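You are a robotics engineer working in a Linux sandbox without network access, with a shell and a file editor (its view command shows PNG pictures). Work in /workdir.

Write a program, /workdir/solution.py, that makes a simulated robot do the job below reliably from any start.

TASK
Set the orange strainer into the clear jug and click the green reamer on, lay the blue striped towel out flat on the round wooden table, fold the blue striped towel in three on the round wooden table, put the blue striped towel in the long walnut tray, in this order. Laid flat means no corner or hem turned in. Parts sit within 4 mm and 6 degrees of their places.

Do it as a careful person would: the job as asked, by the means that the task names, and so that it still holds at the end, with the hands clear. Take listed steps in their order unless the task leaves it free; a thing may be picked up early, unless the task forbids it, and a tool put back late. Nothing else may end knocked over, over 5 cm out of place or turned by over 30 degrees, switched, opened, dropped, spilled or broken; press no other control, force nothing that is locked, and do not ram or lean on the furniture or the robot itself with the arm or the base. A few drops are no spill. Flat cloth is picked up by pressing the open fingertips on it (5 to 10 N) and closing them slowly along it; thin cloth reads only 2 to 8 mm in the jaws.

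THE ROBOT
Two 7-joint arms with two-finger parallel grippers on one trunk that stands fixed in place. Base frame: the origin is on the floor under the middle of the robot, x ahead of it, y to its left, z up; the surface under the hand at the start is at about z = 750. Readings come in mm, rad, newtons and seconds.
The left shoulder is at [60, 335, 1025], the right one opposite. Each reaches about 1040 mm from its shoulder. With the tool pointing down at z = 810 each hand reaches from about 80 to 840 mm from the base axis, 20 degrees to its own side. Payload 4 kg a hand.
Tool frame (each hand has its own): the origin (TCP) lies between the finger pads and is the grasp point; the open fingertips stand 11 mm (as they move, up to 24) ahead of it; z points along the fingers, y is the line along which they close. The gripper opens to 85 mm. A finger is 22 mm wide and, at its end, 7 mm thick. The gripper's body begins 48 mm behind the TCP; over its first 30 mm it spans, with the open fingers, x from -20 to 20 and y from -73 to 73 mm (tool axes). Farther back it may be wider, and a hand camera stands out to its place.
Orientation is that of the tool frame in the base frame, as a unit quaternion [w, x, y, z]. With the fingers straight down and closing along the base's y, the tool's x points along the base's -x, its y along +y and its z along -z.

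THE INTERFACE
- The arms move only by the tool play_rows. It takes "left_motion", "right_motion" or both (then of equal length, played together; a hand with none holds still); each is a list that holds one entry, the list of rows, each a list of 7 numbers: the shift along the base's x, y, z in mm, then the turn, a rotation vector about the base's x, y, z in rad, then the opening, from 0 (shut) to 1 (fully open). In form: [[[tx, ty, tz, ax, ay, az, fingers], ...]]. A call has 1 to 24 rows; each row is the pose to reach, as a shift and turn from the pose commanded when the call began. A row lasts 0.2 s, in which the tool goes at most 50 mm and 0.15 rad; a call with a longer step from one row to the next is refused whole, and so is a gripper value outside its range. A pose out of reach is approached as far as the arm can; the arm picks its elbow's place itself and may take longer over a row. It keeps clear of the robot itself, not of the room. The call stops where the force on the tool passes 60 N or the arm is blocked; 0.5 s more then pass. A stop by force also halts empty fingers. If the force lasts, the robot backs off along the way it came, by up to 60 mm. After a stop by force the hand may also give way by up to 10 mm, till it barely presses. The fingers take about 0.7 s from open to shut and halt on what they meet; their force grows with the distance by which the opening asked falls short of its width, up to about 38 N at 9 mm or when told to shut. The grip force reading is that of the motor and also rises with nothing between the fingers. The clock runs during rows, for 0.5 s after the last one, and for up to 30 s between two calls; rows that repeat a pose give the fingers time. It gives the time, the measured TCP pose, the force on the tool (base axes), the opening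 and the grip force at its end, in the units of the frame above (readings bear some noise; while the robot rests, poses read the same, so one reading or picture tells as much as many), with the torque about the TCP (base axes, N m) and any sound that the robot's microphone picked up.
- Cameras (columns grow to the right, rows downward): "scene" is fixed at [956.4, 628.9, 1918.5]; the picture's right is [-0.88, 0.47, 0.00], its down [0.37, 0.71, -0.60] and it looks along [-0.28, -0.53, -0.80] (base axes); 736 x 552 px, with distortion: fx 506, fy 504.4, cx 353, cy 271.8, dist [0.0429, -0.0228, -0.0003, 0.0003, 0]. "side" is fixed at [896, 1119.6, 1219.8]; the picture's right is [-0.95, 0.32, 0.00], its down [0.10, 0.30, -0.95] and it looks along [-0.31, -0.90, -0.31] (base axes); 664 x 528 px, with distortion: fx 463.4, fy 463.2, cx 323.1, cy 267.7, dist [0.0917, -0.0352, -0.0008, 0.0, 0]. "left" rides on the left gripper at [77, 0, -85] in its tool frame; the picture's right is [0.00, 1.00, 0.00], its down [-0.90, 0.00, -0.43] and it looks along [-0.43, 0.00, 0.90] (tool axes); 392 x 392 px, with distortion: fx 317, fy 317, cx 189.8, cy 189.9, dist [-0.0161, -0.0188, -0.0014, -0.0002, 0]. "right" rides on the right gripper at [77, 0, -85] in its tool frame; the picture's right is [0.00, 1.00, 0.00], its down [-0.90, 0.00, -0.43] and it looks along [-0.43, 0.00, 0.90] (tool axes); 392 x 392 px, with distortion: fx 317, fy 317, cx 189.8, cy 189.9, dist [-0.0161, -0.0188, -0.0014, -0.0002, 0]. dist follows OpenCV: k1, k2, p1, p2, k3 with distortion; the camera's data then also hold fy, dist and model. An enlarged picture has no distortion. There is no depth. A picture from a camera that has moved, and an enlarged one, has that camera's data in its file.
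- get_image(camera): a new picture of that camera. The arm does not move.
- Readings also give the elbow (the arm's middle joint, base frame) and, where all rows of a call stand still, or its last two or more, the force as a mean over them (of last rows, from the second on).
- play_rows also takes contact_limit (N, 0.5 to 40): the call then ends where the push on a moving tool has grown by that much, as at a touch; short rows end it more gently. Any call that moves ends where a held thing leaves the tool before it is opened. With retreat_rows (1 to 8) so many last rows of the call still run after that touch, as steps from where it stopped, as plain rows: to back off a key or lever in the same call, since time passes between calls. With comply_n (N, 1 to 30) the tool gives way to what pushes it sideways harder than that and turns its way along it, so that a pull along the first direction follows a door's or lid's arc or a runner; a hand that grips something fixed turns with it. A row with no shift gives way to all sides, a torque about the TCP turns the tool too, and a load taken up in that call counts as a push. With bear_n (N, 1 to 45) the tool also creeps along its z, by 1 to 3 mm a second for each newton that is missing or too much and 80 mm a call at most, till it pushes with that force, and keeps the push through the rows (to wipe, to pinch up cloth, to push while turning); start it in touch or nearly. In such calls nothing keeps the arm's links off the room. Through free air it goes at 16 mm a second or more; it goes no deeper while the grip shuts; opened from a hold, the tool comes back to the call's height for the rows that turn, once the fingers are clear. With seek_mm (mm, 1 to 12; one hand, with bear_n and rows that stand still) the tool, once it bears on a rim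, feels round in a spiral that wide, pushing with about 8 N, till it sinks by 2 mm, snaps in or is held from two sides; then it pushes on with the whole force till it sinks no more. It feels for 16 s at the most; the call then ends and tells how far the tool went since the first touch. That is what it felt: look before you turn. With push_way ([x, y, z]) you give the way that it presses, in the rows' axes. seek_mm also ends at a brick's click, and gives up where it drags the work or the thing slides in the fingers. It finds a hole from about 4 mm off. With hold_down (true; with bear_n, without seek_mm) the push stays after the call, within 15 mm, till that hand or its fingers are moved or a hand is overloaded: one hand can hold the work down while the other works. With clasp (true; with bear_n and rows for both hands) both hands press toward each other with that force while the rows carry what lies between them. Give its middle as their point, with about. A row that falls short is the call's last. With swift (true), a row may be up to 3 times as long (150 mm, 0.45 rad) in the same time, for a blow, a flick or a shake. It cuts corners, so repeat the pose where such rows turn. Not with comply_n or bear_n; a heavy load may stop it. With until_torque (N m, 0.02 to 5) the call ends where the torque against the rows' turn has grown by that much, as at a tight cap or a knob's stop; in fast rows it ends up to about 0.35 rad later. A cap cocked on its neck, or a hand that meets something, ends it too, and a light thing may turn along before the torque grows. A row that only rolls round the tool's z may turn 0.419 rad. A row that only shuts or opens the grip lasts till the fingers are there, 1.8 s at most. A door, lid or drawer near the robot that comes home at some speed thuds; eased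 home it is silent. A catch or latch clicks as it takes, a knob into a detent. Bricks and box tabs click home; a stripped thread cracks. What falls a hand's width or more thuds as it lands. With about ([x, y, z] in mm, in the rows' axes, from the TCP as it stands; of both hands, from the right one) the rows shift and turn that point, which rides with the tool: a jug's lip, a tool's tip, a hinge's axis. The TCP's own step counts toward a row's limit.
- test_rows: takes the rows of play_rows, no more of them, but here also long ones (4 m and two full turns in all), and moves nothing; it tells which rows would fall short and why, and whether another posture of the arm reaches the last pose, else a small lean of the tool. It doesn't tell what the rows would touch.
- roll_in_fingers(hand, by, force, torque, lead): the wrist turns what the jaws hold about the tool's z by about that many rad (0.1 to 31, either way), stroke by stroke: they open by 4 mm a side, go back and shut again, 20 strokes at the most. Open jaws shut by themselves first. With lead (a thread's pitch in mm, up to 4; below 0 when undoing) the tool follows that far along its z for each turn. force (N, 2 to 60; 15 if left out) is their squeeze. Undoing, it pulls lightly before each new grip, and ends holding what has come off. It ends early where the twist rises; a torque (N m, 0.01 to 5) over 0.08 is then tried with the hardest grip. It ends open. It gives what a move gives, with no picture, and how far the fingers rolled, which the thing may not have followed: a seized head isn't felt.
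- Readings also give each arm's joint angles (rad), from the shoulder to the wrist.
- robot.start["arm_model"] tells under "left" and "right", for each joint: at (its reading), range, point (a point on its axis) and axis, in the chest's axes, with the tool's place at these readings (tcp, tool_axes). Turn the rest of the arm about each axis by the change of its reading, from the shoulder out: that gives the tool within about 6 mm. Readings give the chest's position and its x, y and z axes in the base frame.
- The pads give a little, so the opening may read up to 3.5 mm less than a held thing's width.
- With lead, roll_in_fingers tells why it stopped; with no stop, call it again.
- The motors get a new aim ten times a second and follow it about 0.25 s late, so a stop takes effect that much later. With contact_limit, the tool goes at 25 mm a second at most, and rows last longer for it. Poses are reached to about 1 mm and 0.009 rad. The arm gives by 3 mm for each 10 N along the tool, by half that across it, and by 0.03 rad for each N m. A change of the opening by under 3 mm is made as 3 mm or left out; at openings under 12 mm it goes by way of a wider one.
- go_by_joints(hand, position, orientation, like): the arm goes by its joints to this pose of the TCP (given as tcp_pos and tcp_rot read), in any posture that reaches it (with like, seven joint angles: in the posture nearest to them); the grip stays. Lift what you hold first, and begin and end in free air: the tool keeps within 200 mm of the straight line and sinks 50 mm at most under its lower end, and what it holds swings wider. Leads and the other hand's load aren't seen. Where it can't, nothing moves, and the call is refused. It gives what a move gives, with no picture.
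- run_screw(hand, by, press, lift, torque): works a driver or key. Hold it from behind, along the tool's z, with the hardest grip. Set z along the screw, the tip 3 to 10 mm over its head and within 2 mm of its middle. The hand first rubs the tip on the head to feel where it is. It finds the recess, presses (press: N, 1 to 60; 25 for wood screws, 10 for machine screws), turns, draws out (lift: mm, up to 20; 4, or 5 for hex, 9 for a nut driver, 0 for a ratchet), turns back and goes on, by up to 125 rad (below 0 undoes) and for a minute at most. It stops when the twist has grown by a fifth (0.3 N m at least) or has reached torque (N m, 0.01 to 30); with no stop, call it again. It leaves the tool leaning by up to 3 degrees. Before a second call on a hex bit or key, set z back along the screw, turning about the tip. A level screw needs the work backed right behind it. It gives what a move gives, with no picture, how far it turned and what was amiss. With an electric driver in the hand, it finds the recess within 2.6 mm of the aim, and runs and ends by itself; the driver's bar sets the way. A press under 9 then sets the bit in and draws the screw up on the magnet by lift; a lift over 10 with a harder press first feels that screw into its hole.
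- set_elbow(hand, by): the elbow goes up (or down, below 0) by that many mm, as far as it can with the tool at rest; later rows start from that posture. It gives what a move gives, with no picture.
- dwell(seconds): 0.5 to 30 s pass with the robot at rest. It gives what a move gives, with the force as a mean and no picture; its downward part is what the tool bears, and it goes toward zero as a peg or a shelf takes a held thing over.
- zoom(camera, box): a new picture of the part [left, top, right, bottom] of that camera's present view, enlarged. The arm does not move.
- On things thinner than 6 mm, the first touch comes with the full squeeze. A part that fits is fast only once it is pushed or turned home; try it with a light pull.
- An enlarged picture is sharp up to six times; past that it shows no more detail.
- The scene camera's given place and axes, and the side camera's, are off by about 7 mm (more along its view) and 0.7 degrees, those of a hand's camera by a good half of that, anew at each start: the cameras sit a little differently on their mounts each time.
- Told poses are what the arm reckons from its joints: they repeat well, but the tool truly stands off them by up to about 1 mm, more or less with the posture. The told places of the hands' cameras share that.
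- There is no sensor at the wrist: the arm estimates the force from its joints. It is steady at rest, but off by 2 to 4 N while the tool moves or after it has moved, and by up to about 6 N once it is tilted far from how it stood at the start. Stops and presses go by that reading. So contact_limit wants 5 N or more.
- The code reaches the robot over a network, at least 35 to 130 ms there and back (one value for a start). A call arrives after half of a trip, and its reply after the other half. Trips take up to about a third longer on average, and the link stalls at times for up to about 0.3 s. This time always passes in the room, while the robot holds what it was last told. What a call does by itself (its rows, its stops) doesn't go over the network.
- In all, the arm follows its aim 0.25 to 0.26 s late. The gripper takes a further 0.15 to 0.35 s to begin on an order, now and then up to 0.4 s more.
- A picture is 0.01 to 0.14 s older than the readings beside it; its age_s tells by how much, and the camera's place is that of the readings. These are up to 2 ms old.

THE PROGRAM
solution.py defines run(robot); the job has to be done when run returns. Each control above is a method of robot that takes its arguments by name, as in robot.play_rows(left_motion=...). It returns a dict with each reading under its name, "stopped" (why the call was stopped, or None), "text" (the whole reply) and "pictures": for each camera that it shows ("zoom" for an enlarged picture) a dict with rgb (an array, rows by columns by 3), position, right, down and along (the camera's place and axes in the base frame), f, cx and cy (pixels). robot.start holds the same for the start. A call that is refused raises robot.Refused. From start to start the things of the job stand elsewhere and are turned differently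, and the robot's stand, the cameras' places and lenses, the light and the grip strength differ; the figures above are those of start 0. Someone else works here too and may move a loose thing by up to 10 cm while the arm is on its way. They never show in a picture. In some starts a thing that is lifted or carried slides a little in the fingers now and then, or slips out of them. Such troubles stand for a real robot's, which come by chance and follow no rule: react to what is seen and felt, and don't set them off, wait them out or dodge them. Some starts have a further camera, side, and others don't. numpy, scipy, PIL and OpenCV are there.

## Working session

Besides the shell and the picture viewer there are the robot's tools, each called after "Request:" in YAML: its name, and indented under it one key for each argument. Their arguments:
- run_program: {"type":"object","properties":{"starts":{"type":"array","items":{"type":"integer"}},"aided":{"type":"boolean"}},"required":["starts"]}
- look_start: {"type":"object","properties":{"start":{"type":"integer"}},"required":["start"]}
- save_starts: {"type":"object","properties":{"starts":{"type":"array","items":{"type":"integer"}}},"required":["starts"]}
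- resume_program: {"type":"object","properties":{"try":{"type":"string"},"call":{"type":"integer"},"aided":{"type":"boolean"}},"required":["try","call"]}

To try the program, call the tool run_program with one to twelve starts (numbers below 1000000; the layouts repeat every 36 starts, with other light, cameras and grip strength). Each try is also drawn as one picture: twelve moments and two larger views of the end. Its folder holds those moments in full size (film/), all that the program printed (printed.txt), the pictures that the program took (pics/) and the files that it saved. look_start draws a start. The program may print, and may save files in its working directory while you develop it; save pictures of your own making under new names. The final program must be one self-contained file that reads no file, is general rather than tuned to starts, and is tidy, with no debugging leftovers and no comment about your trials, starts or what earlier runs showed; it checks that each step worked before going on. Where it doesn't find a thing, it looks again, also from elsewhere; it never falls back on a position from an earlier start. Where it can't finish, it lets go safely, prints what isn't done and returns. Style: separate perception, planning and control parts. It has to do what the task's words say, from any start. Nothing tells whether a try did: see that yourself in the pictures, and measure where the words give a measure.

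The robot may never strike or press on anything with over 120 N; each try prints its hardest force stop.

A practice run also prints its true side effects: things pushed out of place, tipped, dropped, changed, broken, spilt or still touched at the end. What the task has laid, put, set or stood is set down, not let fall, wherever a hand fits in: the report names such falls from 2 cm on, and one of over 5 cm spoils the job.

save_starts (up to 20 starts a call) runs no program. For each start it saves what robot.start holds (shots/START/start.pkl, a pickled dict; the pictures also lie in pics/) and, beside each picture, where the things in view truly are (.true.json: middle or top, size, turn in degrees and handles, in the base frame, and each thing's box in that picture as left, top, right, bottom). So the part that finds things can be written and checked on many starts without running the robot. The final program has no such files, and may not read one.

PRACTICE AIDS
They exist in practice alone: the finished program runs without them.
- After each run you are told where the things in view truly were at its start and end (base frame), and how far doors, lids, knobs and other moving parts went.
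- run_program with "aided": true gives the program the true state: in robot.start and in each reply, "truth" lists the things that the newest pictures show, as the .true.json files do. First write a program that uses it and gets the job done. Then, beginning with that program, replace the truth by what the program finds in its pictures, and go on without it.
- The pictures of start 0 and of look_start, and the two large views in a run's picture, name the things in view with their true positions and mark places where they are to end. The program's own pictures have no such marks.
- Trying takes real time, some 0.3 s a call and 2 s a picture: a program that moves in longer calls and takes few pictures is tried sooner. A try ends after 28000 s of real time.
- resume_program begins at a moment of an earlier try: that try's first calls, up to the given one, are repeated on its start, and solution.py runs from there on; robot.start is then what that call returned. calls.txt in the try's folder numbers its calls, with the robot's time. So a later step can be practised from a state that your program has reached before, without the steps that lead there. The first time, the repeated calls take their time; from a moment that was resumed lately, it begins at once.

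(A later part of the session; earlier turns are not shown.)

```bash
cd /workdir && cat src/21_things.py src/52_press.py
```

```text
# ---------------------------------------------------------------- the rigid things

def log_colours(image):
    return np.moveaxis(np.log(image.clip(0) + 20), -1, 0)


def redness(image):
    red, _, blue = np.moveaxis(image.clip(0), -1, 0)
    return (red - blue) / (red + blue + 20)


def green_share(image, cell):
    """For each cell, from 0 to 1, whether it is lime green or the yellowish highlight beside such green."""
    red, green, blue = np.moveaxis(blur(image.clip(0), 0.5 / cell), -1, 0)
    lime = np.clip((green - blue) / (green + 20) / 0.1 - 1.4, 0, 1) * (green > 0.93 * red)
    return lime * (distance_to((lime == 1) & (green > 1.08 * red)) * cell < 15)


def edge_field(channels, shown, sigma, faint):
    """Edges as complex numbers: their angle is twice the normal's, their size is a half at the slope `faint`."""
    field = np.mean([gradient(blur(channel, sigma)) ** 2 for channel in channels], axis=0)
    slope = np.sqrt(np.abs(field)) + 1e-9
    return field / (slope * (slope + faint)) * (distance_to(~shown) > 2 * sigma)


def match_outline(field, cell, points, normals):
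    """For each cell, how well an outline round it lies on edges (1 at best)."""
    reach = int(np.abs(points).max() / cell) + 2
    cells, template = reach - points / cell, np.zeros((2 * reach + 1,) * 2, complex)
    weights = np.exp(-2j * np.radians(normals)) / len(points)
    for corner in ((0, 0), (0, 1), (1, 0), (1, 1)):
        nearby = np.floor(cells).astype(int) + corner
        np.add.at(template, tuple(nearby.T), weights * np.prod(1 - np.abs(cells - nearby), axis=1))
    return fftconvolve(field, template, mode="same").real


def peak(grid, scores):
    """Place and value of the highest score."""
    index = np.unravel_index(np.argmax(scores), scores.shape)
    around = np.array(index) + np.mgrid[-1:1.01:0.1, -1:1.01:0.1].reshape(2, -1).T
    return grid.place(around[np.argmax(map_coordinates(scores, around.T, mode="nearest"))]), scores[index]


def circle(radius):
    normals = np.arange(0, 360, min(2.0, 60 / radius))
    return radius * direction(normals), normals


def rectangle_sides(size, angle):
    points, normals = [], []
    for quarter in range(4):
        normal, depth, width = angle + 90 * quarter, size[quarter % 2] / 2, size[1 - quarter % 2] / 2
        along = np.arange(15 - width, width - 15, 1.5)[:, None]
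        points.append(depth * direction(normal) + along * direction(normal + 90))
        normals.append(np.full(len(along), normal))
    return np.vstack(points), np.concatenate(normals)


def merged_edges(grid, views):
    """The mean edge field of several views."""
    drawn = [grid.draw(view) for view in views]
    total = sum(edge_field(log_colours(image), shown, 1.0, 0.015 * grid.cell) for image, shown in drawn)
    return total / np.maximum(sum(shown for _, shown in drawn), 1)


def find_table(views, around):
    """The middle of the round table, of whose edge the views must show a good part."""
    grid = Grid(around, 1000.0, 4.0, TABLE_Z)
    place, score = peak(grid, match_outline(merged_edges(grid, views), grid.cell, *circle(TABLE_RADIUS)))
    if score < 0.15:
        raise StepFailed("the table is not in view")
    return place


def find_tray(views, around, reach, size, height, wall):
    """A tray of known size within `reach` of a place."""
    grid = Grid(around, reach + size[0] / 2, 3.0, TABLE_Z + height)
    field, rim = merged_edges(grid, views), np.array(size) - wall
    period = 90 if size[0] == size[1] else 180

    def best_of(angles):
        found = [(*peak(grid, match_outline(field, grid.cell, *rectangle_sides(rim, a))), a) for a in angles]
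        return max(found, key=lambda one: one[1])

    rough = best_of(np.arange(0, period, 4.0))[2]
    place, score, angle = best_of(rough + np.arange(-3, 3.1, 0.75))
    if score < 0.25:
        raise StepFailed("a tray is not in view")
    return Block(place, size, wrap(angle, period), grid.z, wall=wall)


@dataclass(frozen=True)
class Part:
    """An upright round part of the press: its radius at heights over its foot, the last at its top."""
    name: str
    profile: tuple
    match: object
    least_score: float

    @property
    def radius(self):
        return max(radius for radius, _ in self.profile)

    @property
    def height(self):
        return self.profile[-1][1]

    def surface_points(self, foot):
        return foot + np.array([[(*radius * direction(angle), height) for angle in range(0, 360, 6)]
                                for radius, height in self.profile]).reshape(-1, 3)

    def find(self, view, around, reach):
        """Where the part stands, if its foot is at the height of `around`, and how well it matches there."""
        for cell, half in ((1.0, reach), (0.5, 6.0)):
            grid = Grid(around, half + 40, cell, around[2])
            place, score = peak(grid, self.match(view, grid))
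            around = at_height(place, around[2])
        return around, score if view.shows(self.surface_points(around)) else 0.0


def match_jug(view, grid):
    """Scores for the clear jug's foot in each cell, from the two edges of its rim and that of its bottom."""
    scores = 0
    for height, radii in ((60.0, (30.0, 27.5)), (3.0, (27.5,))):
        image, shown = replace(grid, z=grid.z + height).draw(view)
        coloured = (blur(redness(image), 1 / grid.cell) > 0.5) | (green_share(image, grid.cell) > 0.5)
        clear = shown & (distance_to(coloured) * grid.cell > 2)
        field = edge_field([log_colours(image).mean(axis=0)], clear, 0.7 / grid.cell, 0.012 * grid.cell)
        scores = scores + sum(match_outline(field, grid.cell, *circle(radius)) for radius in radii) / 3
    return scores


def match_strainer(view, grid):
    """Scores for the strainer's foot, from the rings where orange ends or begins: rim, grey sieve and hub."""
    scores = 0
    for radius, height, outward_rise, weight in STRAINER_RINGS:
        image, shown = replace(grid, z=grid.z + height).draw(view)
        slope = gradient(blur(redness(image), 0.7 / grid.cell)) * shown
        points, normals = circle(radius)
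        field = slope / (np.abs(slope) + 0.05 * grid.cell)
        scores = scores + weight * outward_rise * match_outline(field, grid.cell, points, normals / 2)
    return scores


def match_reamer(view, grid):
    """Scores for the reamer's foot: green all over its silhouette, and none round it."""
    level, eye = replace(grid, z=grid.z + REAMER_WAIST), view.position
    image, shown = level.draw(view)
    rays = REAMER.surface_points(grid.centre) - eye
    points = (eye + rays * (level.z - eye[2]) / rays[:, 2:] - grid.centre)[:, :2] / grid.cell
    reach = int(np.abs(points).max() + 8 / grid.cell)
    body = np.zeros((2 * reach + 1,) * 2, np.uint8)
    cv2.fillConvexPoly(body, cv2.convexHull(np.round(16 * (reach - points[:, ::-1])).astype(np.int32)), 1, shift=4)
    inner, away = blur(body, 1.0 / grid.cell), distance_to(body > 0) * grid.cell
    ring = (away > 1.5) & (away < 6)
    return fftconvolve(green_share(image, grid.cell) * shown, inner / inner.sum() - ring / ring.sum(), mode="same")


JUG = Part("jug", ((30.0, 0.0), (30.0, 60.0)), match_jug, 0.33)
STRAINER = Part("strainer", ((27.0, 0.0), (31.5, 11.0), (31.5, 26.0)), match_strainer, 0.35)
REAMER = Part("reamer", ((15.5, 0.0), (16.8, 12.0), (16.0, 24.0), (12.5, 34.0), (7.0, 41.0), (2.0, 44.0)),
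              match_reamer, 0.7)
STRAINER_RINGS = ((31.5, 26.0, -1, 0.4), (22.5, 12.0, 1, 0.4), (9.0, 12.0, -1, 0.2))
REAMER_WAIST = 15.0
SEEN_AT = {JUG: 45.0, STRAINER: 19.0, REAMER: REAMER_WAIST}  # mean height over its foot of what shows a part
SINK = {STRAINER: 10.0, REAMER: 14.0}  # how far a part's foot goes below the top of what it sits on


def fit_mount(views, sightings):
    """The camera's error of mounting (see View.remounted) that makes all sightings of each thing agree.

    `sightings` holds for each thing the points at which views show it, by the number of the view.
    Each view may also be off by a small shift of its own, as the arm is. Returns the error and the worst misfit.
    """
    def misfits(unknown):
        error, shifts = unknown[:6], unknown[6:].reshape(-1, 2)
        rows = [error / vec(3, 3, 7, 0.35, 0.35, 0.35) * 0.25, shifts.ravel() / 0.7 * 0.25]
        for seen in sightings:
            places = []
            for number, point in seen.items():
                view, moved = views[number], views[number].remounted(error)
                ray = view.axes @ (point - view.position) @ moved.axes
                places.append((moved.position + ray * (point[2] - moved.position[2]) / ray[2])[:2] + shifts[number])
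            rows.append((places - np.mean(places, axis=0)).ravel())
        return np.concatenate(rows)

    fit = least_squares(misfits, np.zeros(6 + 2 * len(views)))
    return fit.x[:6], np.abs(fit.fun[len(fit.x):]).max()


PARTS = (JUG, STRAINER, REAMER)
BASE_OF = {STRAINER: JUG, REAMER: STRAINER}
GRIP_HEIGHT = {STRAINER: 5.0, REAMER: 8.5}  # of the lowest fingertip over a part's foot
GRASP_OPENING = {STRAINER: FULL_OPENING, REAMER: 54.0}
CLICK_FORCE = 34.0


class PressWork:
    """Assembles the citrus press with the right hand."""

    def __init__(self, place):
        self.place, self.arms, self.planner = place, place.arms, place.planner
        self.feet = {}
        self.held, self.held_tilt = None, 0.0

    # ---------------------------------------------------------------- looking

    def tray_middle(self):
        middle = self.planner.obstacles["press tray"].centre
        return at_height(middle, self.planner.surface(middle))

    def calibrate(self):
        """Works out how the hand's camera is mounted, from the parts as seen from several sides and distances."""
        target = self.tray_middle()
        bearing = self.planner.bearing("right", target)
        for nearest in (290, 330, 370):
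            views = [self.place.look("right", target + 30 * UP, nearest + farther, bearing + turn, slant)
                     for farther, turn, slant in ((170, 0, 0), (0, -55, 0), (0, 55, 0), (0, 0, 12), (-30, 0, 0))]
            sightings = []
            for part in PARTS:
                found = [self.find_standing(part, view, target, 150) for view in views]
                seen = {number: foot + SEEN_AT[part] * UP for number, (foot, score) in enumerate(found)
                        if score > part.least_score}
                if len(seen) >= 3 and np.ptp(list(seen.values()), axis=0).max() < 20:
                    sightings.append(seen)
            if len(sightings) >= 2:
                error, misfit = fit_mount(views, sightings)
                if misfit < 2.5:
                    self.arms.mount_error["right"] = error
                    for view in views:
                        self.note_parts(view.remounted(error), target, 150)
                    return
        raise StepFailed("the parts of the press were not seen well enough")

    def seat_of(self, part):
        base = BASE_OF[part]
        return self.feet[base] + (base.height - SINK[part]) * UP

    def is_on(self, part):
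        return part in self.feet and self.feet[part][2] > TABLE_Z + 30

    def note(self, part, foot):
        self.feet[part] = foot
        self.planner.obstacles[part.name] = Block.cylinder(foot, part.radius, foot[2] + part.height)

    def find_standing(self, part, view, around, reach, rise=0.0):
        """A part whose foot is at a height over the tray or the table, and its score."""
        foot, score = part.find(view, at_height(around, self.planner.surface(around) + rise), reach)
        if foot[2] != self.planner.surface(foot) + rise:
            foot, score = part.find(view, at_height(foot, self.planner.surface(foot) + rise), 10)
        return foot, score

    def note_parts(self, view, around, reach):
        """Notes where the view shows the parts, on their own or assembled; returns those that it shows."""
        found = {part: self.find_standing(part, view, around, reach) for part in PARTS if part is not self.held}
        if STRAINER in found:
            rise = JUG.height - SINK[STRAINER]
            foot, score = self.find_standing(STRAINER, view, around, reach, rise)
            if score > max(found[STRAINER][1], STRAINER.least_score):
                found[STRAINER], found[JUG] = (foot, score), (foot - rise * UP, 1.0)
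                if REAMER in found:
                    seat = foot + (STRAINER.height - SINK[REAMER]) * UP
                    foot, score = REAMER.find(view, seat, 10)
                    if norm(foot - seat) < 20:
                        found[REAMER] = (foot, score)
        seen = [part for part, (_, score) in found.items() if score > part.least_score]
        for part in seen:
            self.note(part, found[part][0])
        return seen

    def locate(self, part):
        """The foot of a part, as seen from close above it; follows a part that has been moved."""
        sights, misses = ((170, 0, 0), (260, 35, 10), (340, -35, 16), (460, 0, 0), (460, 0, 24)), 0
        for _ in range(8):
            known = self.feet.get(part, self.tray_middle())
            distance, turn, slant = sights[misses]
            view = self.place.look("right", known + part.height * UP, distance,
                                   self.planner.bearing("right", known) + turn, slant)
            if part not in self.note_parts(view, known, 0.7 * distance):
                misses += 1
            elif misses > 1 or norm(self.feet[part] - known) > 12:
                misses = 0
            else:
                return self.feet[part]
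            if misses == len(sights):
                break
        raise StepFailed(f"the {part.name} was not found upright")

    # ---------------------------------------------------------------- handling

    @contextmanager
    def touching(self, *parts):
        """Lets the planner bring the hand to parts that it otherwise keeps clear of."""
        blocks = {part.name: self.planner.obstacles.pop(part.name)
                  for part in parts if part.name in self.planner.obstacles}
        try:
            yield
        finally:
            self.planner.obstacles.update(blocks)

    def holding_poses(self, part, foot, opening):
        """All poses in which the hand could hold an upright part with its foot at a place."""
        poses = self.planner.level_poses("right", foot, opening, 40)
        tilt = np.radians(norm(poses[:, LEAN]))
        poses[:, HEIGHT] += GRIP_HEIGHT[part] + 11 * np.sin(tilt) + 8 * np.cos(tilt)
        poses[:, PLACE] += (8 + FINGERTIP - fingertip_reach(2 * part.radius)) * tool_axes(poses)[..., 2]
        return poses

    def lift(self, rise):
        self.arms.shift(["right"], (0, 0, rise), SLOW)
        self.arms.adopt_reading("right")

    def take(self, part):
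        """Grips a part in a way that also serves at its seat, and lifts it over the height of that seat."""
        foot, seat = self.feet[part], self.seat_of(part)
        with self.touching(part):
            poses = self.holding_poses(part, foot, GRASP_OPENING[part])
            at_seat = penalty(self.planner.reach_margin("right", self.holding_poses(part, seat + 30 * UP, 0)), 25)
            turn = (poses[:, YAW] - self.planner.bearing("right", foot)) / 90
            grasp = self.place.choose("right", (poses, at_seat + turn ** 2))
            above = altered(grasp, (0, 0, max(seat[2] - foot[2], 0) + SINK[part] + 20))
            self.place.travel({"right": above}, height=0.0)
        self.arms.move({"right": altered(grasp, (0, 0, part.height + 10))}, SLOW)
        again, score = part.find(self.arms.view("right"), foot, 10)
        if score < 0.7 * part.least_score or norm(again - foot) > 6:
            raise StepFailed(f"the {part.name} is no longer where it was seen")
        if self.arms.lower_to_touch("right", grasp, 7) > grasp[HEIGHT] + 3:
            raise StepFailed(f"the fingers met something beside the {part.name}")
        self.arms.set_opening(["right"], 0.0)
        if abs(self.arms.width("right") - 2 * part.radius) > 5:
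            raise StepFailed(f"the hand missed the {part.name}")
        self.held, self.held_tilt = part, grasp[LEAN] @ direction(grasp[YAW])
        del self.planner.obstacles[part.name]
        self.arms.move({"right": altered(above, opening=0.0)}, 20)

    def pose_holding_at(self, foot):
        """The best pose that has the held part upright with its foot at a place, and room to open the fingers."""
        poses = self.holding_poses(self.held, foot, self.release_opening())
        poses = poses[np.abs(np.sum(poses[:, LEAN] * direction(poses[:, YAW]), axis=1) - self.held_tilt) < 0.5]
        turn = (poses[:, YAW] - self.arms.pose["right"][YAW]) / 60
        return altered(self.place.choose("right", (poses, turn ** 2)), opening=0.0)

    def release_opening(self):
        return 2 * self.held.radius + 11

    def release(self, foot):
        self.arms.set_opening(["right"], self.release_opening())
        self.note(self.held, foot)
        self.held = None
        self.lift(55)

    def set_on_base(self):
        """Lowers the held part into its base, and feels round for the opening if it comes to bear on the rim."""
        part = self.held
        self.locate(BASE_OF[part])
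        if part is REAMER and not self.is_on(STRAINER):
            raise StepFailed("the strainer is no longer in the jug")
        with self.touching(JUG, BASE_OF[part]):
            seated = self.pose_holding_at(self.seat_of(part))
            above = altered(seated, (0, 0, SINK[part] + 14))
            self.place.carry({"right": [altered(above, (0, 0, 12)), above]}, 20, keep_end=True)
        excess = self.arms.lower_to_touch("right", altered(seated, (0, 0, -10)), 6) - seated[HEIGHT]
        if SINK[part] / 2 < excess < SINK[part] + 8:
            excess = self.arms.bear("right", 10, seek_mm=5) - seated[HEIGHT]
        if not -4 < excess <= SINK[part] / 2:
            self.lift(SINK[part] + 25)
            raise StepFailed(f"the {part.name} does not go into its place")

    def put_back(self):
        """Stands a held part on a free spot of the tray, and takes the hand clear."""
        if self.held and self.arms.holds("right"):
            spots = self.tray_middle() + np.mgrid[-50:51:10, -50:51:10, 0:1].reshape(3, -1).T
            room = np.min([norm(spots[:, :2] - self.feet[part][:2]) for part in self.feet if part is not self.held],
                          axis=0)
            for spot in spots[np.argsort(np.abs(room - 95))]:
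                with suppress(StepFailed):
                    pose = self.pose_holding_at(spot)
                    break
            else:
                raise StepFailed(f"there is no room to put the {self.held.name} down")
            self.place.travel({"right": altered(pose, (0, 0, 25))}, height=125.0, step=CARRY)
            self.arms.lower_to_touch("right", altered(pose, (0, 0, -10)), 6)
            self.release(spot)
        elif self.held:
            below = self.arms.pose["right"][:2]
            self.feet[self.held], self.held = at_height(below, self.planner.surface(below)), None
        self.arms.set_opening(["right"], min(self.arms.width("right") + 11, FULL_OPENING))
        self.lift(max(TABLE_Z + 130 - self.arms.pose["right"][HEIGHT], 1.0))

    # ---------------------------------------------------------------- the steps

    def mount(self, part):
        if BASE_OF[part] not in self.feet:
            self.locate(BASE_OF[part])
            self.locate(part)
        self.take(part)
        self.set_on_base()
        if part is REAMER:  # the fingers have no room to open inside the strainer
            pose, rim = self.arms.pose["right"], self.feet[STRAINER][2] + STRAINER.height
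            sunk = rim + 1 - lowest_fingertip(altered(pose, opening=2 * REAMER.radius))
            self.arms.shift(["right"], (0, 0, max(sunk, 0)), SLOW)
        self.release(self.seat_of(part))

    def press_reamer_down(self):
        """Presses on the reamer's tip with the shut fingers, which leave it free to find its own middle."""
        if norm(self.feet[REAMER] - self.seat_of(REAMER)) > 4:
            return self.mount(REAMER)
        with self.touching(REAMER):
            poses = self.planner.level_poses("right", self.feet[REAMER] + REAMER.height * UP, 0.0, 30)
            on_top = self.place.choose("right", (poses, ((poses[:, YAW] - self.arms.pose["right"][YAW]) / 60) ** 2))
            self.place.travel({"right": altered(on_top, (0, 0, 25))}, height=0.0)
        if abs(self.arms.lower_to_touch("right", altered(on_top, (0, 0, -10)), 6) - on_top[HEIGHT]) < 10:
            self.arms.bear("right", CLICK_FORCE)
        self.lift(40)

    def next_step(self):
        """Looks at the press and does what is next; tells whether it was already complete."""
        self.locate(STRAINER)
        if not self.is_on(STRAINER):
            self.mount(STRAINER)
            return False
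        self.locate(REAMER)
        if not self.is_on(REAMER):
            self.mount(REAMER)
        elif not self.arms.heard_click:
            self.press_reamer_down()
        else:
            return True
        return False

    def assemble(self):
        self.calibrate()
        for _ in range(12):
            try:
                if self.next_step():
                    return
            except StepFailed as failure:
                report(failure)
                self.put_back()
        raise StepFailed("no click was heard" if self.is_on(REAMER) else "its parts would not go together")
```

```bash
cd /workdir && cat tools/res.py tools/pinches.py tools/mont.py dev/claim.py; ls runs/042_start13 runs/042_start13/pics | head -80; python3 tools/pinches.py 042
```

```text
# compact view of a batch: printed + key log lines
import sys,glob,re
for d in sorted(glob.glob('/workdir/runs/%s_*'%sys.argv[1]),key=lambda d:int(d.split('start')[1])):
    L=open(d+'/log.txt').read().split('\n')
    ev=[]
    for l in L:
        if l.startswith('>> '):
            n=l.split()[1]
            if n not in ('locate','release','pinch','let_go','calibrate','spread','take_trailing_corner'): ev.append(n+'@'+l.split()[3])
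        elif l.startswith('FAILED'): ev.append('<'+l[7:70]+'>')
        elif 'first touch' in l: ev.append('bear'+re.search(r'touch: (\[.*?\])',l).group(1))
        elif l.startswith('## shape'): ev.append('#'+' '.join(l.split()[2:6 if float(l.split()[3][1:])>0.8 else 5])+(' '+l.split()[-2][3:]+'/'+l.split()[-1][4:] if 'open' in l else ''))
        elif l and l[0].isupper(): ev.append(l[:100])
        if 'heard' in l: ev.append('*'+l.split('heard:')[1][:14].strip())
    print(d.split('/')[-1],' '.join(ev))
import sys,glob,re
for d in sorted(glob.glob('/workdir/runs/%s_*'%sys.argv[1])):
    L=open(d+'/log.txt').read().split('\n'); out=[]
    for i,l in enumerate(L):
        if l.startswith('>> pinch'):
            j=i+1
            while j<len(L) and L[j].startswith('   '): j+=1
            rows=[x for x in L[i+1:j] if ' n' in x[:18] and 'F[' in x]
            f=lambda x:'+'.join('%s%s/%s'%m for m in re.findall(r'\| ([lr]) \[.*?\] w([\d.]+) g(\d+)',x))
            if len(rows)>2: out.append('[%s>%s]'%(f(rows[-2]),f(rows[-1])))
        elif l.startswith('## shape') and float(l.split()[3][1:])>.8: out.append('#%s:%s'%(l.split()[2],l.split()[5]))
    print(d[14:],' '.join(out))
import sys,cv2,numpy as np,os
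# mont.py out cols size files...
out,cols,size=sys.argv[1],int(sys.argv[2]),int(sys.argv[3]); fs=sys.argv[4:]
ims=[]
for f in fs:
    im=cv2.imread(f); h,w=im.shape[:2]; s=size/max(h,w)
    im=cv2.resize(im,(int(w*s),int(h*s)),interpolation=cv2.INTER_CUBIC if s>1 else cv2.INTER_AREA)
    cv2.putText(im,os.path.basename(f)[:-4] if len(set(map(os.path.dirname,fs)))==1 else f.split('/')[1]+' '+os.path.basename(f)[:-4],(3,14),0,0.45,(0,255,255),1)
    ims.append(im)
H=max(i.shape[0] for i in ims); W=max(i.shape[1] for i in ims)
ims=[np.pad(i,((0,H-i.shape[0]),(0,W-i.shape[1]),(0,0))) for i in ims]
while len(ims)%cols: ims.append(np.zeros_like(ims[0]))
cv2.imwrite(out,np.vstack([np.hstack(ims[i:i+cols]) for i in range(0,len(ims),cols)]))
import os
def claim():
    base='/workdir/dev/claims'
    os.makedirs(base,exist_ok=True)
    for i in range(100):
        try: os.mkdir(base+'/%d'%i); log('claimed',i); return i
        except FileExistsError: pass
runs/042_start13:
calls.txt
film
film.png
log.txt
pics
printed.txt
shape01.jpg
shape02.jpg
shape03.jpg
shape04.jpg
shape05.jpg
shape06.jpg
shape07.jpg
shape08.jpg
shape09.jpg
shape10.jpg
shape11.jpg
solution.py

runs/042_start13/pics:
000_left.json
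000_left.png
000_right.json
000_right.png
000_scene.json
000_scene.png
000_side.json
000_side.png
004_right.json
004_right.png
007_right.json
007_right.png
024_left.json
024_left.png
027_left.json
027_left.png
048_right.json
048_right.png
050_right.json
050_right.png
070_right.json
070_right.png
072_right.json
072_right.png
081_right.json
081_right.png
083_right.json
083_right.png
100_right.json
100_right.png
103_right.json
103_right.png
105_right.json
105_right.png
107_right.json
107_right.png
109_right.json
109_right.png
112_right.json
112_right.png
126_right.json
126_right.png
128_right.json
128_right.png
130_right.json
130_right.png
132_right.json
132_right.png
134_right.json
134_right.png
136_right.json
136_right.png
042_start0 [r4.0/38>r4.0/38] [l4.0/6>l2.4/38] [r2.4/37>r2.4/38] #4:q442x290/10 #5:q443x291/7 #6:q445x292/8 [l2.9/4+r2.9/4>l2.4/38+r2.4/38] #7:q439x294/25 #8:q440x296/7 [l2.9/16+r2.9/9>l2.4/16+r2.4/8] #9:q393x296/14 #10:q392x296/12
042_start1 [r7.3/34>r6.5/30] [r4.4/4>r2.3/38] [r2.9/9>r2.9/9] [r4.7/4>r2.3/38]
042_start12 [r10.1/24>r9.4/23] [l3.8/3>l2.4/25] [r3.8/5>r3.1/3] #4:q413x287/14 #5:q443x290/7 [l2.8/5+r3.1/4>l2.8/4+r2.8/4] #6:q408x295/12 #7:q447x295/7 [l3.5/6+r8.0/23>l3.5/5+r8.0/22] #8:q422x296/19
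042_start13 [r11.1/30>r10.8/29] [l4.3/6>l2.4/29] [r5.9/9>r2.4/30] #4:q441x294/31 #5:q444x294/30 [l2.7/9+r4.1/11>l2.7/9+r3.5/10] #6:q395x294/20 #7:q395x286/21 #8:q395x294/19 [l12.7/0+r18.1/22>l3.2/8+r5.9/30] #9:q395x299/26 #10:q398x298/30 #11:q395x298/22
042_start2 [r10.8/34>r10.4/34] [l2.8/9>l2.8/9] [r3.6/4>r2.4/34] #4:q443x291/9 #5:q446x293/6 [l2.8/7+r2.4/34>l2.8/6+r2.4/34] #6:q418x295/12 #7:q447x297/10 [l2.4/34+r3.6/5>l2.4/33+r3.6/4] #8:q442x297/13
042_start24 [r10.4/28>r10.0/29] [l5.2/4>l3.2/29] [l4.4/6+r3.2/4>l2.0/29+r2.8/4] #6:q416x284/8 #7:q446x295/17 #8:q446x295/17 [l3.6/4+r4.4/28>l2.4/29+r4.0/29] #9:q440x294/15 #10:q448x296/17
042_start3 [r12.0/21>r11.6/21] [l3.2/10>l2.8/8] [r4.4/4>r2.4/22] #4:q440x291/7 #5:q440x291/4 [l2.4/6+r3.2/6>l2.0/5+r2.8/6] #6:q437x291/12 #7:q441x290/9 [l2.4/22+r2.4/22>l2.4/22+r2.4/22] #8:q413x294/9
042_start4 [r4.3/42>r4.3/41] [l4.9/10>l4.3/7] [r4.1/42>r4.1/42] [l4.3/11>l4.1/9] [r6.1/42>r6.1/41]
```

```bash
cd /workdir && python3 tools/res.py 042 | sed 's/ #/\n   #/g' | cut -c1-220 | head -120
```

```text
042_start0 Variant 40 20
   #1 A0.231 242x196 817/0.24 draw_out@12
   #2 A0.251 280x167 795/0.38 lay_doubled@26 find_other_end@32
   #3 A0.191 215x192 790/0.59 lay_outward@42
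   #4 A0.961 455x298 q442x290/10 763/0.97 pull_straight@52
   #5 A0.970 457x298 q443x291/7 758/0.99
   #6 A0.974 457x298 q445x292/8 758/0.99 lay_inward@75
   #7 A0.970 450x301 q439x294/25 766/0.98 pull_straight@86
   #8 A0.977 451x301 q440x296/7 759/0.99 lay_outward@103
   #9 A0.879 416x303 q393x296/14 768/0.89
   #10 A0.875 414x303 q392x296/12 768/0.89
042_start1 Variant 55 8
   #1 A0.227 236x195 817/0.24 draw_out@14
   #2 A0.347 332x200 792/0.52 <an arm fell short of its path> put_down_what_is_held@24
   #3 A0.518 446x201 792/0.53 draw_out@41
   #4 A0.422 344x226 793/0.58 <an arm fell short of its path> put_down_what_is_held@52
   #5 A0.585 482x214 791/0.59 draw_out@70
   #6 A0.391 350x209 786/0.55 <an arm fell short of its path> put_down_what_is_held@81
   #7 A0.548 454x208 781/0.56 draw_out@99
   #8 A0.426 341x227 792/0.58 <an arm fell short of its path> put_down_what_is_held@110
   #9 A0.584 481x219 791/0.60
042_start2 Variant 55 8
   #1 A0.226 236x198 817/0.24 draw_out@11
   #2 A0.291 293x175 789/0.42 lay_doubled@26 find_other_end@32
   #3 A0.196 221x185 792/0.57 lay_outward@43
   #4 A0.970 450x299 q443x291/9 764/0.98 pull_straight@55
   #5 A0.978 455x298 q446x293/6 760/0.98 FLAT lay_inward@72
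   #6 A0.934 436x303 q418x295/12 774/0.95 pull_straight@83
   #7 A0.985 452x300 q447x297/10 761/0.99 FLAT lay_outward@100
   #8 A0.971 448x303 q442x297/13 765/0.98
042_start3 Variant 25 18
   #1 A0.223 235x195 817/0.24 draw_out@13
   #2 A0.311 312x172 792/0.44 lay_doubled@28 find_other_end@34
   #3 A0.202 222x187 792/0.61 lay_outward@44
   #4 A0.956 449x299 q440x291/7 763/0.99 pull_straight@55
   #5 A0.960 450x298 q440x291/4 761/0.98 lay_inward@69
   #6 A0.954 444x297 q437x291/12 761/0.97 pull_straight@79
   #7 A0.960 447x297 q441x290/9 764/0.98 lay_outward@95
   #8 A0.927 443x302 q413x294/9 768/0.96
042_start4 Variant 40 10
   #1 A0.230 235x196 817/0.24 draw_out@12
   #2 A0.228 255x159 789/0.34 lay_doubled@26 find_other_end@32
   #3 A0.087 192x95 792/0.46 <the other end of the short hem was not found> put_down_what_is_held@36
   #4 A0.432 396x221 789/0.48
   #5 A0.453 430x219 789/0.48 draw_out@56
   #6 A0.250 263x173 791/0.40 lay_doubled@71 find_other_end@77
   #7 A0.043 81x118 795/0.46 <the other end of the short hem was not found> put_down_what_is_held@81
   #8 A0.418 395x196 794/0.47
   #9 A0.465 436x198 794/0.47 draw_out@101 <what was held has slipped> put_down_what_is_held@102
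   #10 A0.294 380x152 806/0.31
042_start12 Variant 40 10
   #1 A0.224 236x196 817/0.24 draw_out@14
   #2 A0.287 279x187 787/0.42 lay_doubled@28 find_other_end@34
   #3 A0.223 226x197 788/0.61 lay_outward@44
   #4 A0.912 439x293 q413x287/14 780/0.91 pull_straight@55
   #5 A0.963 451x298 q443x290/7 764/0.98 lay_inward@70
   #6 A0.894 415x303 q408x295/12 779/0.91 pull_straight@81
   #7 A0.984 451x299 q447x295/7 761/1.00 FLAT lay_outward@98
   #8 A0.954 445x298 q422x296/19 771/0.96
042_start13 Variant 25 18
   #1 A0.208 238x198 817/0.24 draw_out@12
   #2 A0.343 282x214 793/0.47 lay_doubled@26 find_other_end@32
   #3 A0.196 221x188 792/0.61 lay_outward@42
   #4 A0.972 455x300 q441x294/31 767/0.96 pull_straight@53
   #5 A0.978 457x300 q444x294/30 762/0.97 lay_inward@69
   #6 A0.861 405x306 q395x294/20 779/0.85
   #7 A0.853 405x308 q395x286/21 779/0.85
   #8 A0.865 404x307 q395x294/19 779/0.85 <what was held has slipped> put_down_what_is_held@92
   #9 A0.864 404x306 q395x299/26 787/0.85
   #10 A0.859 403x306 q398x298/30 787/0.85
   #11 A0.864 404x306 q395x298/22 787/0.85
042_start24 Variant 40 20
   #1 A0.226 237x193 817/0.24 draw_out@11
   #2 A0.211 237x185 801/0.36 lay_doubled@24 find_other_end@30
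   #3 A0.073 208x80 790/0.46 <the other end of the short hem was not found> put_down_what_is_held@34
   #4 A0.412 396x228 785/0.48
   #5 A0.451 465x227 785/0.48 lay_outward@53
   #6 A0.934 448x300 q416x284/8 787/0.93 pull_straight@64
   #7 A0.971 457x298 q446x295/17 776/0.97
   #8 A0.974 456x298 q446x295/17 776/0.97 lay_inward@85
   #9 A0.968 447x303 q440x294/15 776/0.98 pull_straight@96
   #10 A0.987 453x301 q448x296/17 775/0.98
```

```bash
cd /workdir && python3 tools/mont.py /tmp/a.png 4 480 runs/042_start13/shape01.jpg runs/042_start13/shape02.jpg runs/042_start13/shape05.jpg runs/042_start13/shape06.jpg runs/042_start2/shape05.jpg runs/042_start12/shape05.jpg runs/042_start0/shape05.jpg runs/042_start3/shape05.jpg; cat runs/042_start13/pics/004_right.json | head -40; sed -n 1,30p runs/042_start13/log.txt | cut -c1-250
```

```text
{"position": [648.1, -222.3, 1309.1], "right": [-0.0041, -1.0, -0.0033], "down": [-1.0, 0.0041, -0.0004], "along": [0.0004, 0.0032, -1.0], "f": 317.0, "cx": 189.8, "cy": 189.9, "fy": 317.0, "dist": [-0.0161, -0.0188, -0.0014, -0.0002, 0], "model": "radial", "age_s": 0.025}claimed 6
Variant 25 18
      1    9.8 n21 | l [ 401.2  295.2 1065.2] F[ 1.3 -0.9  1.6] w85.3 g0 s9 | r [ 504.5 -194.3 1128.7] F[-0.9  0.   1.5] w85.3 g0 s-14
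      2   14.7 n21 | l [ 387.4  424.8 1028.6] F[-1.4  0.6 -0.1] w85.3 g0 s5 | r [ 615.7 -221.4 1199.5] F[ 0.1 -0.6  2.8] w85.3 g0 s-4
      4   16.9 n6 | r [ 432.4 -221.  1173.6] F[1.1 0.5 2.3] w85.3 g0 s9
## shape 1 A0.208 238x198 q213x158/62 h[139] cut 0 [([534, -290], 1, 0), ([625, -262], 1, 0), ([661, -233], 1, 0), ([643, -265], -1, 0), ([652, -311], -1, 0), ([764, -261], -1, 0)] T[[526, -175, 756], [535, -283, 753], [664, -245, 780], [733, -155, 7
>> pinch call 5 t17
      6   22.3 n14 | r [ 590.2 -181.7 1055.2] F[ 0.4 -0.6  0.5] w63.7 g0 s-8
      7   25.6 n13 | r [ 723.4 -145.9  802.7] F[ 0.8 -1.5  1.8] w45.6 g0 s-17
      8   28.0 n9 | r [ 723.4 -145.8  774.6] F[-1.9 -2.5  9. ] w46.4 g2 s-18
      9   30.5 n1 | r [ 724.1 -144.4  777.3] F[ 0.2 -0.3 13.4] w13.5 g5 s-18
     10   31.3 n1 | r [ 723.7 -144.7  777.5] F[ 2.  -0.1  7.3] w13.5 g4 s-18
     11   33.0 n1 | r [ 722.8 -144.8  777.3] F[ 1.2 -0.1  6.5] w11.1 g30 s-18
     12   34.3 n3 | r [ 722.3 -145.5  798.4] F[ 0.8 -1.4  0.5] w10.8 g29 s-18
>> draw_out call 12 t34
     13   39.9 n23 | r [ 452.7  -73.1 1337.4] F[ 0.8 -0.6  1.9] w10.0 g28 s-7
     14   43.8 n12 | r [ 453.2  -72.9 1337.8] F[ 0.5 -1.3  1.6] w2.7 g7 s-7
     15   49.7 n24 | r [ 906.5 -348.2  790.5] F[-0.3 -0.6  1.6] w2.7 g6 s-11
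     16   54.0 n17 | l [498.8 -78.1 933.6] F[-2.2  1.   0.1] w85.3 g0 s16
     18   57.3 n6 | l [459.9 -41.1 907.2] F[-2.1 -0.5  1.3] w85.3 g0 s-23
## shape 2 A0.343 282x214 q230x167/28 h[] cut 199 [([535, -117], 1, 1)] T[[653, -187, 751], [533, -122, 755], [814, -255, 752], [951, -334, 767]] top793 open0.47
>> pinch call 19 t57
     20   63.6 n13 | l [509.3 -86.7 943.9] F[-0.5  0.8 -0.1] w68.3 g0 s9
     21   66.9 n13 | l [ 561.6 -129.5  801.9] F[ 1.1 -0.5 -0.7] w45.1 g0 s4
     22   69.3 n9 | l [ 561.4 -130.   772.9] F[-0.2  1.3  5.5] w45.6 g1 s5
     23   70.7 n1 | l [ 562.8 -131.5  775.4] F[ 1.  -1.   5.9] w13.2 g1 s5
     24   71.5 n1 | l [ 562.4 -131.1  775.5] F[ 1.5 -0.8  4.2] w13.2 g1 s5
     25   77.2 n1 | l [ 562.3 -131.1  775.4] F[0.2 0.4 5.1] w4.3 g6 s4
     26   79.0 n3 | l [ 561.2 -129.1  795.6] F[-0.8  0.6  0.1] w2.4 g29 s4
>> lay_doubled call 26 t79
```

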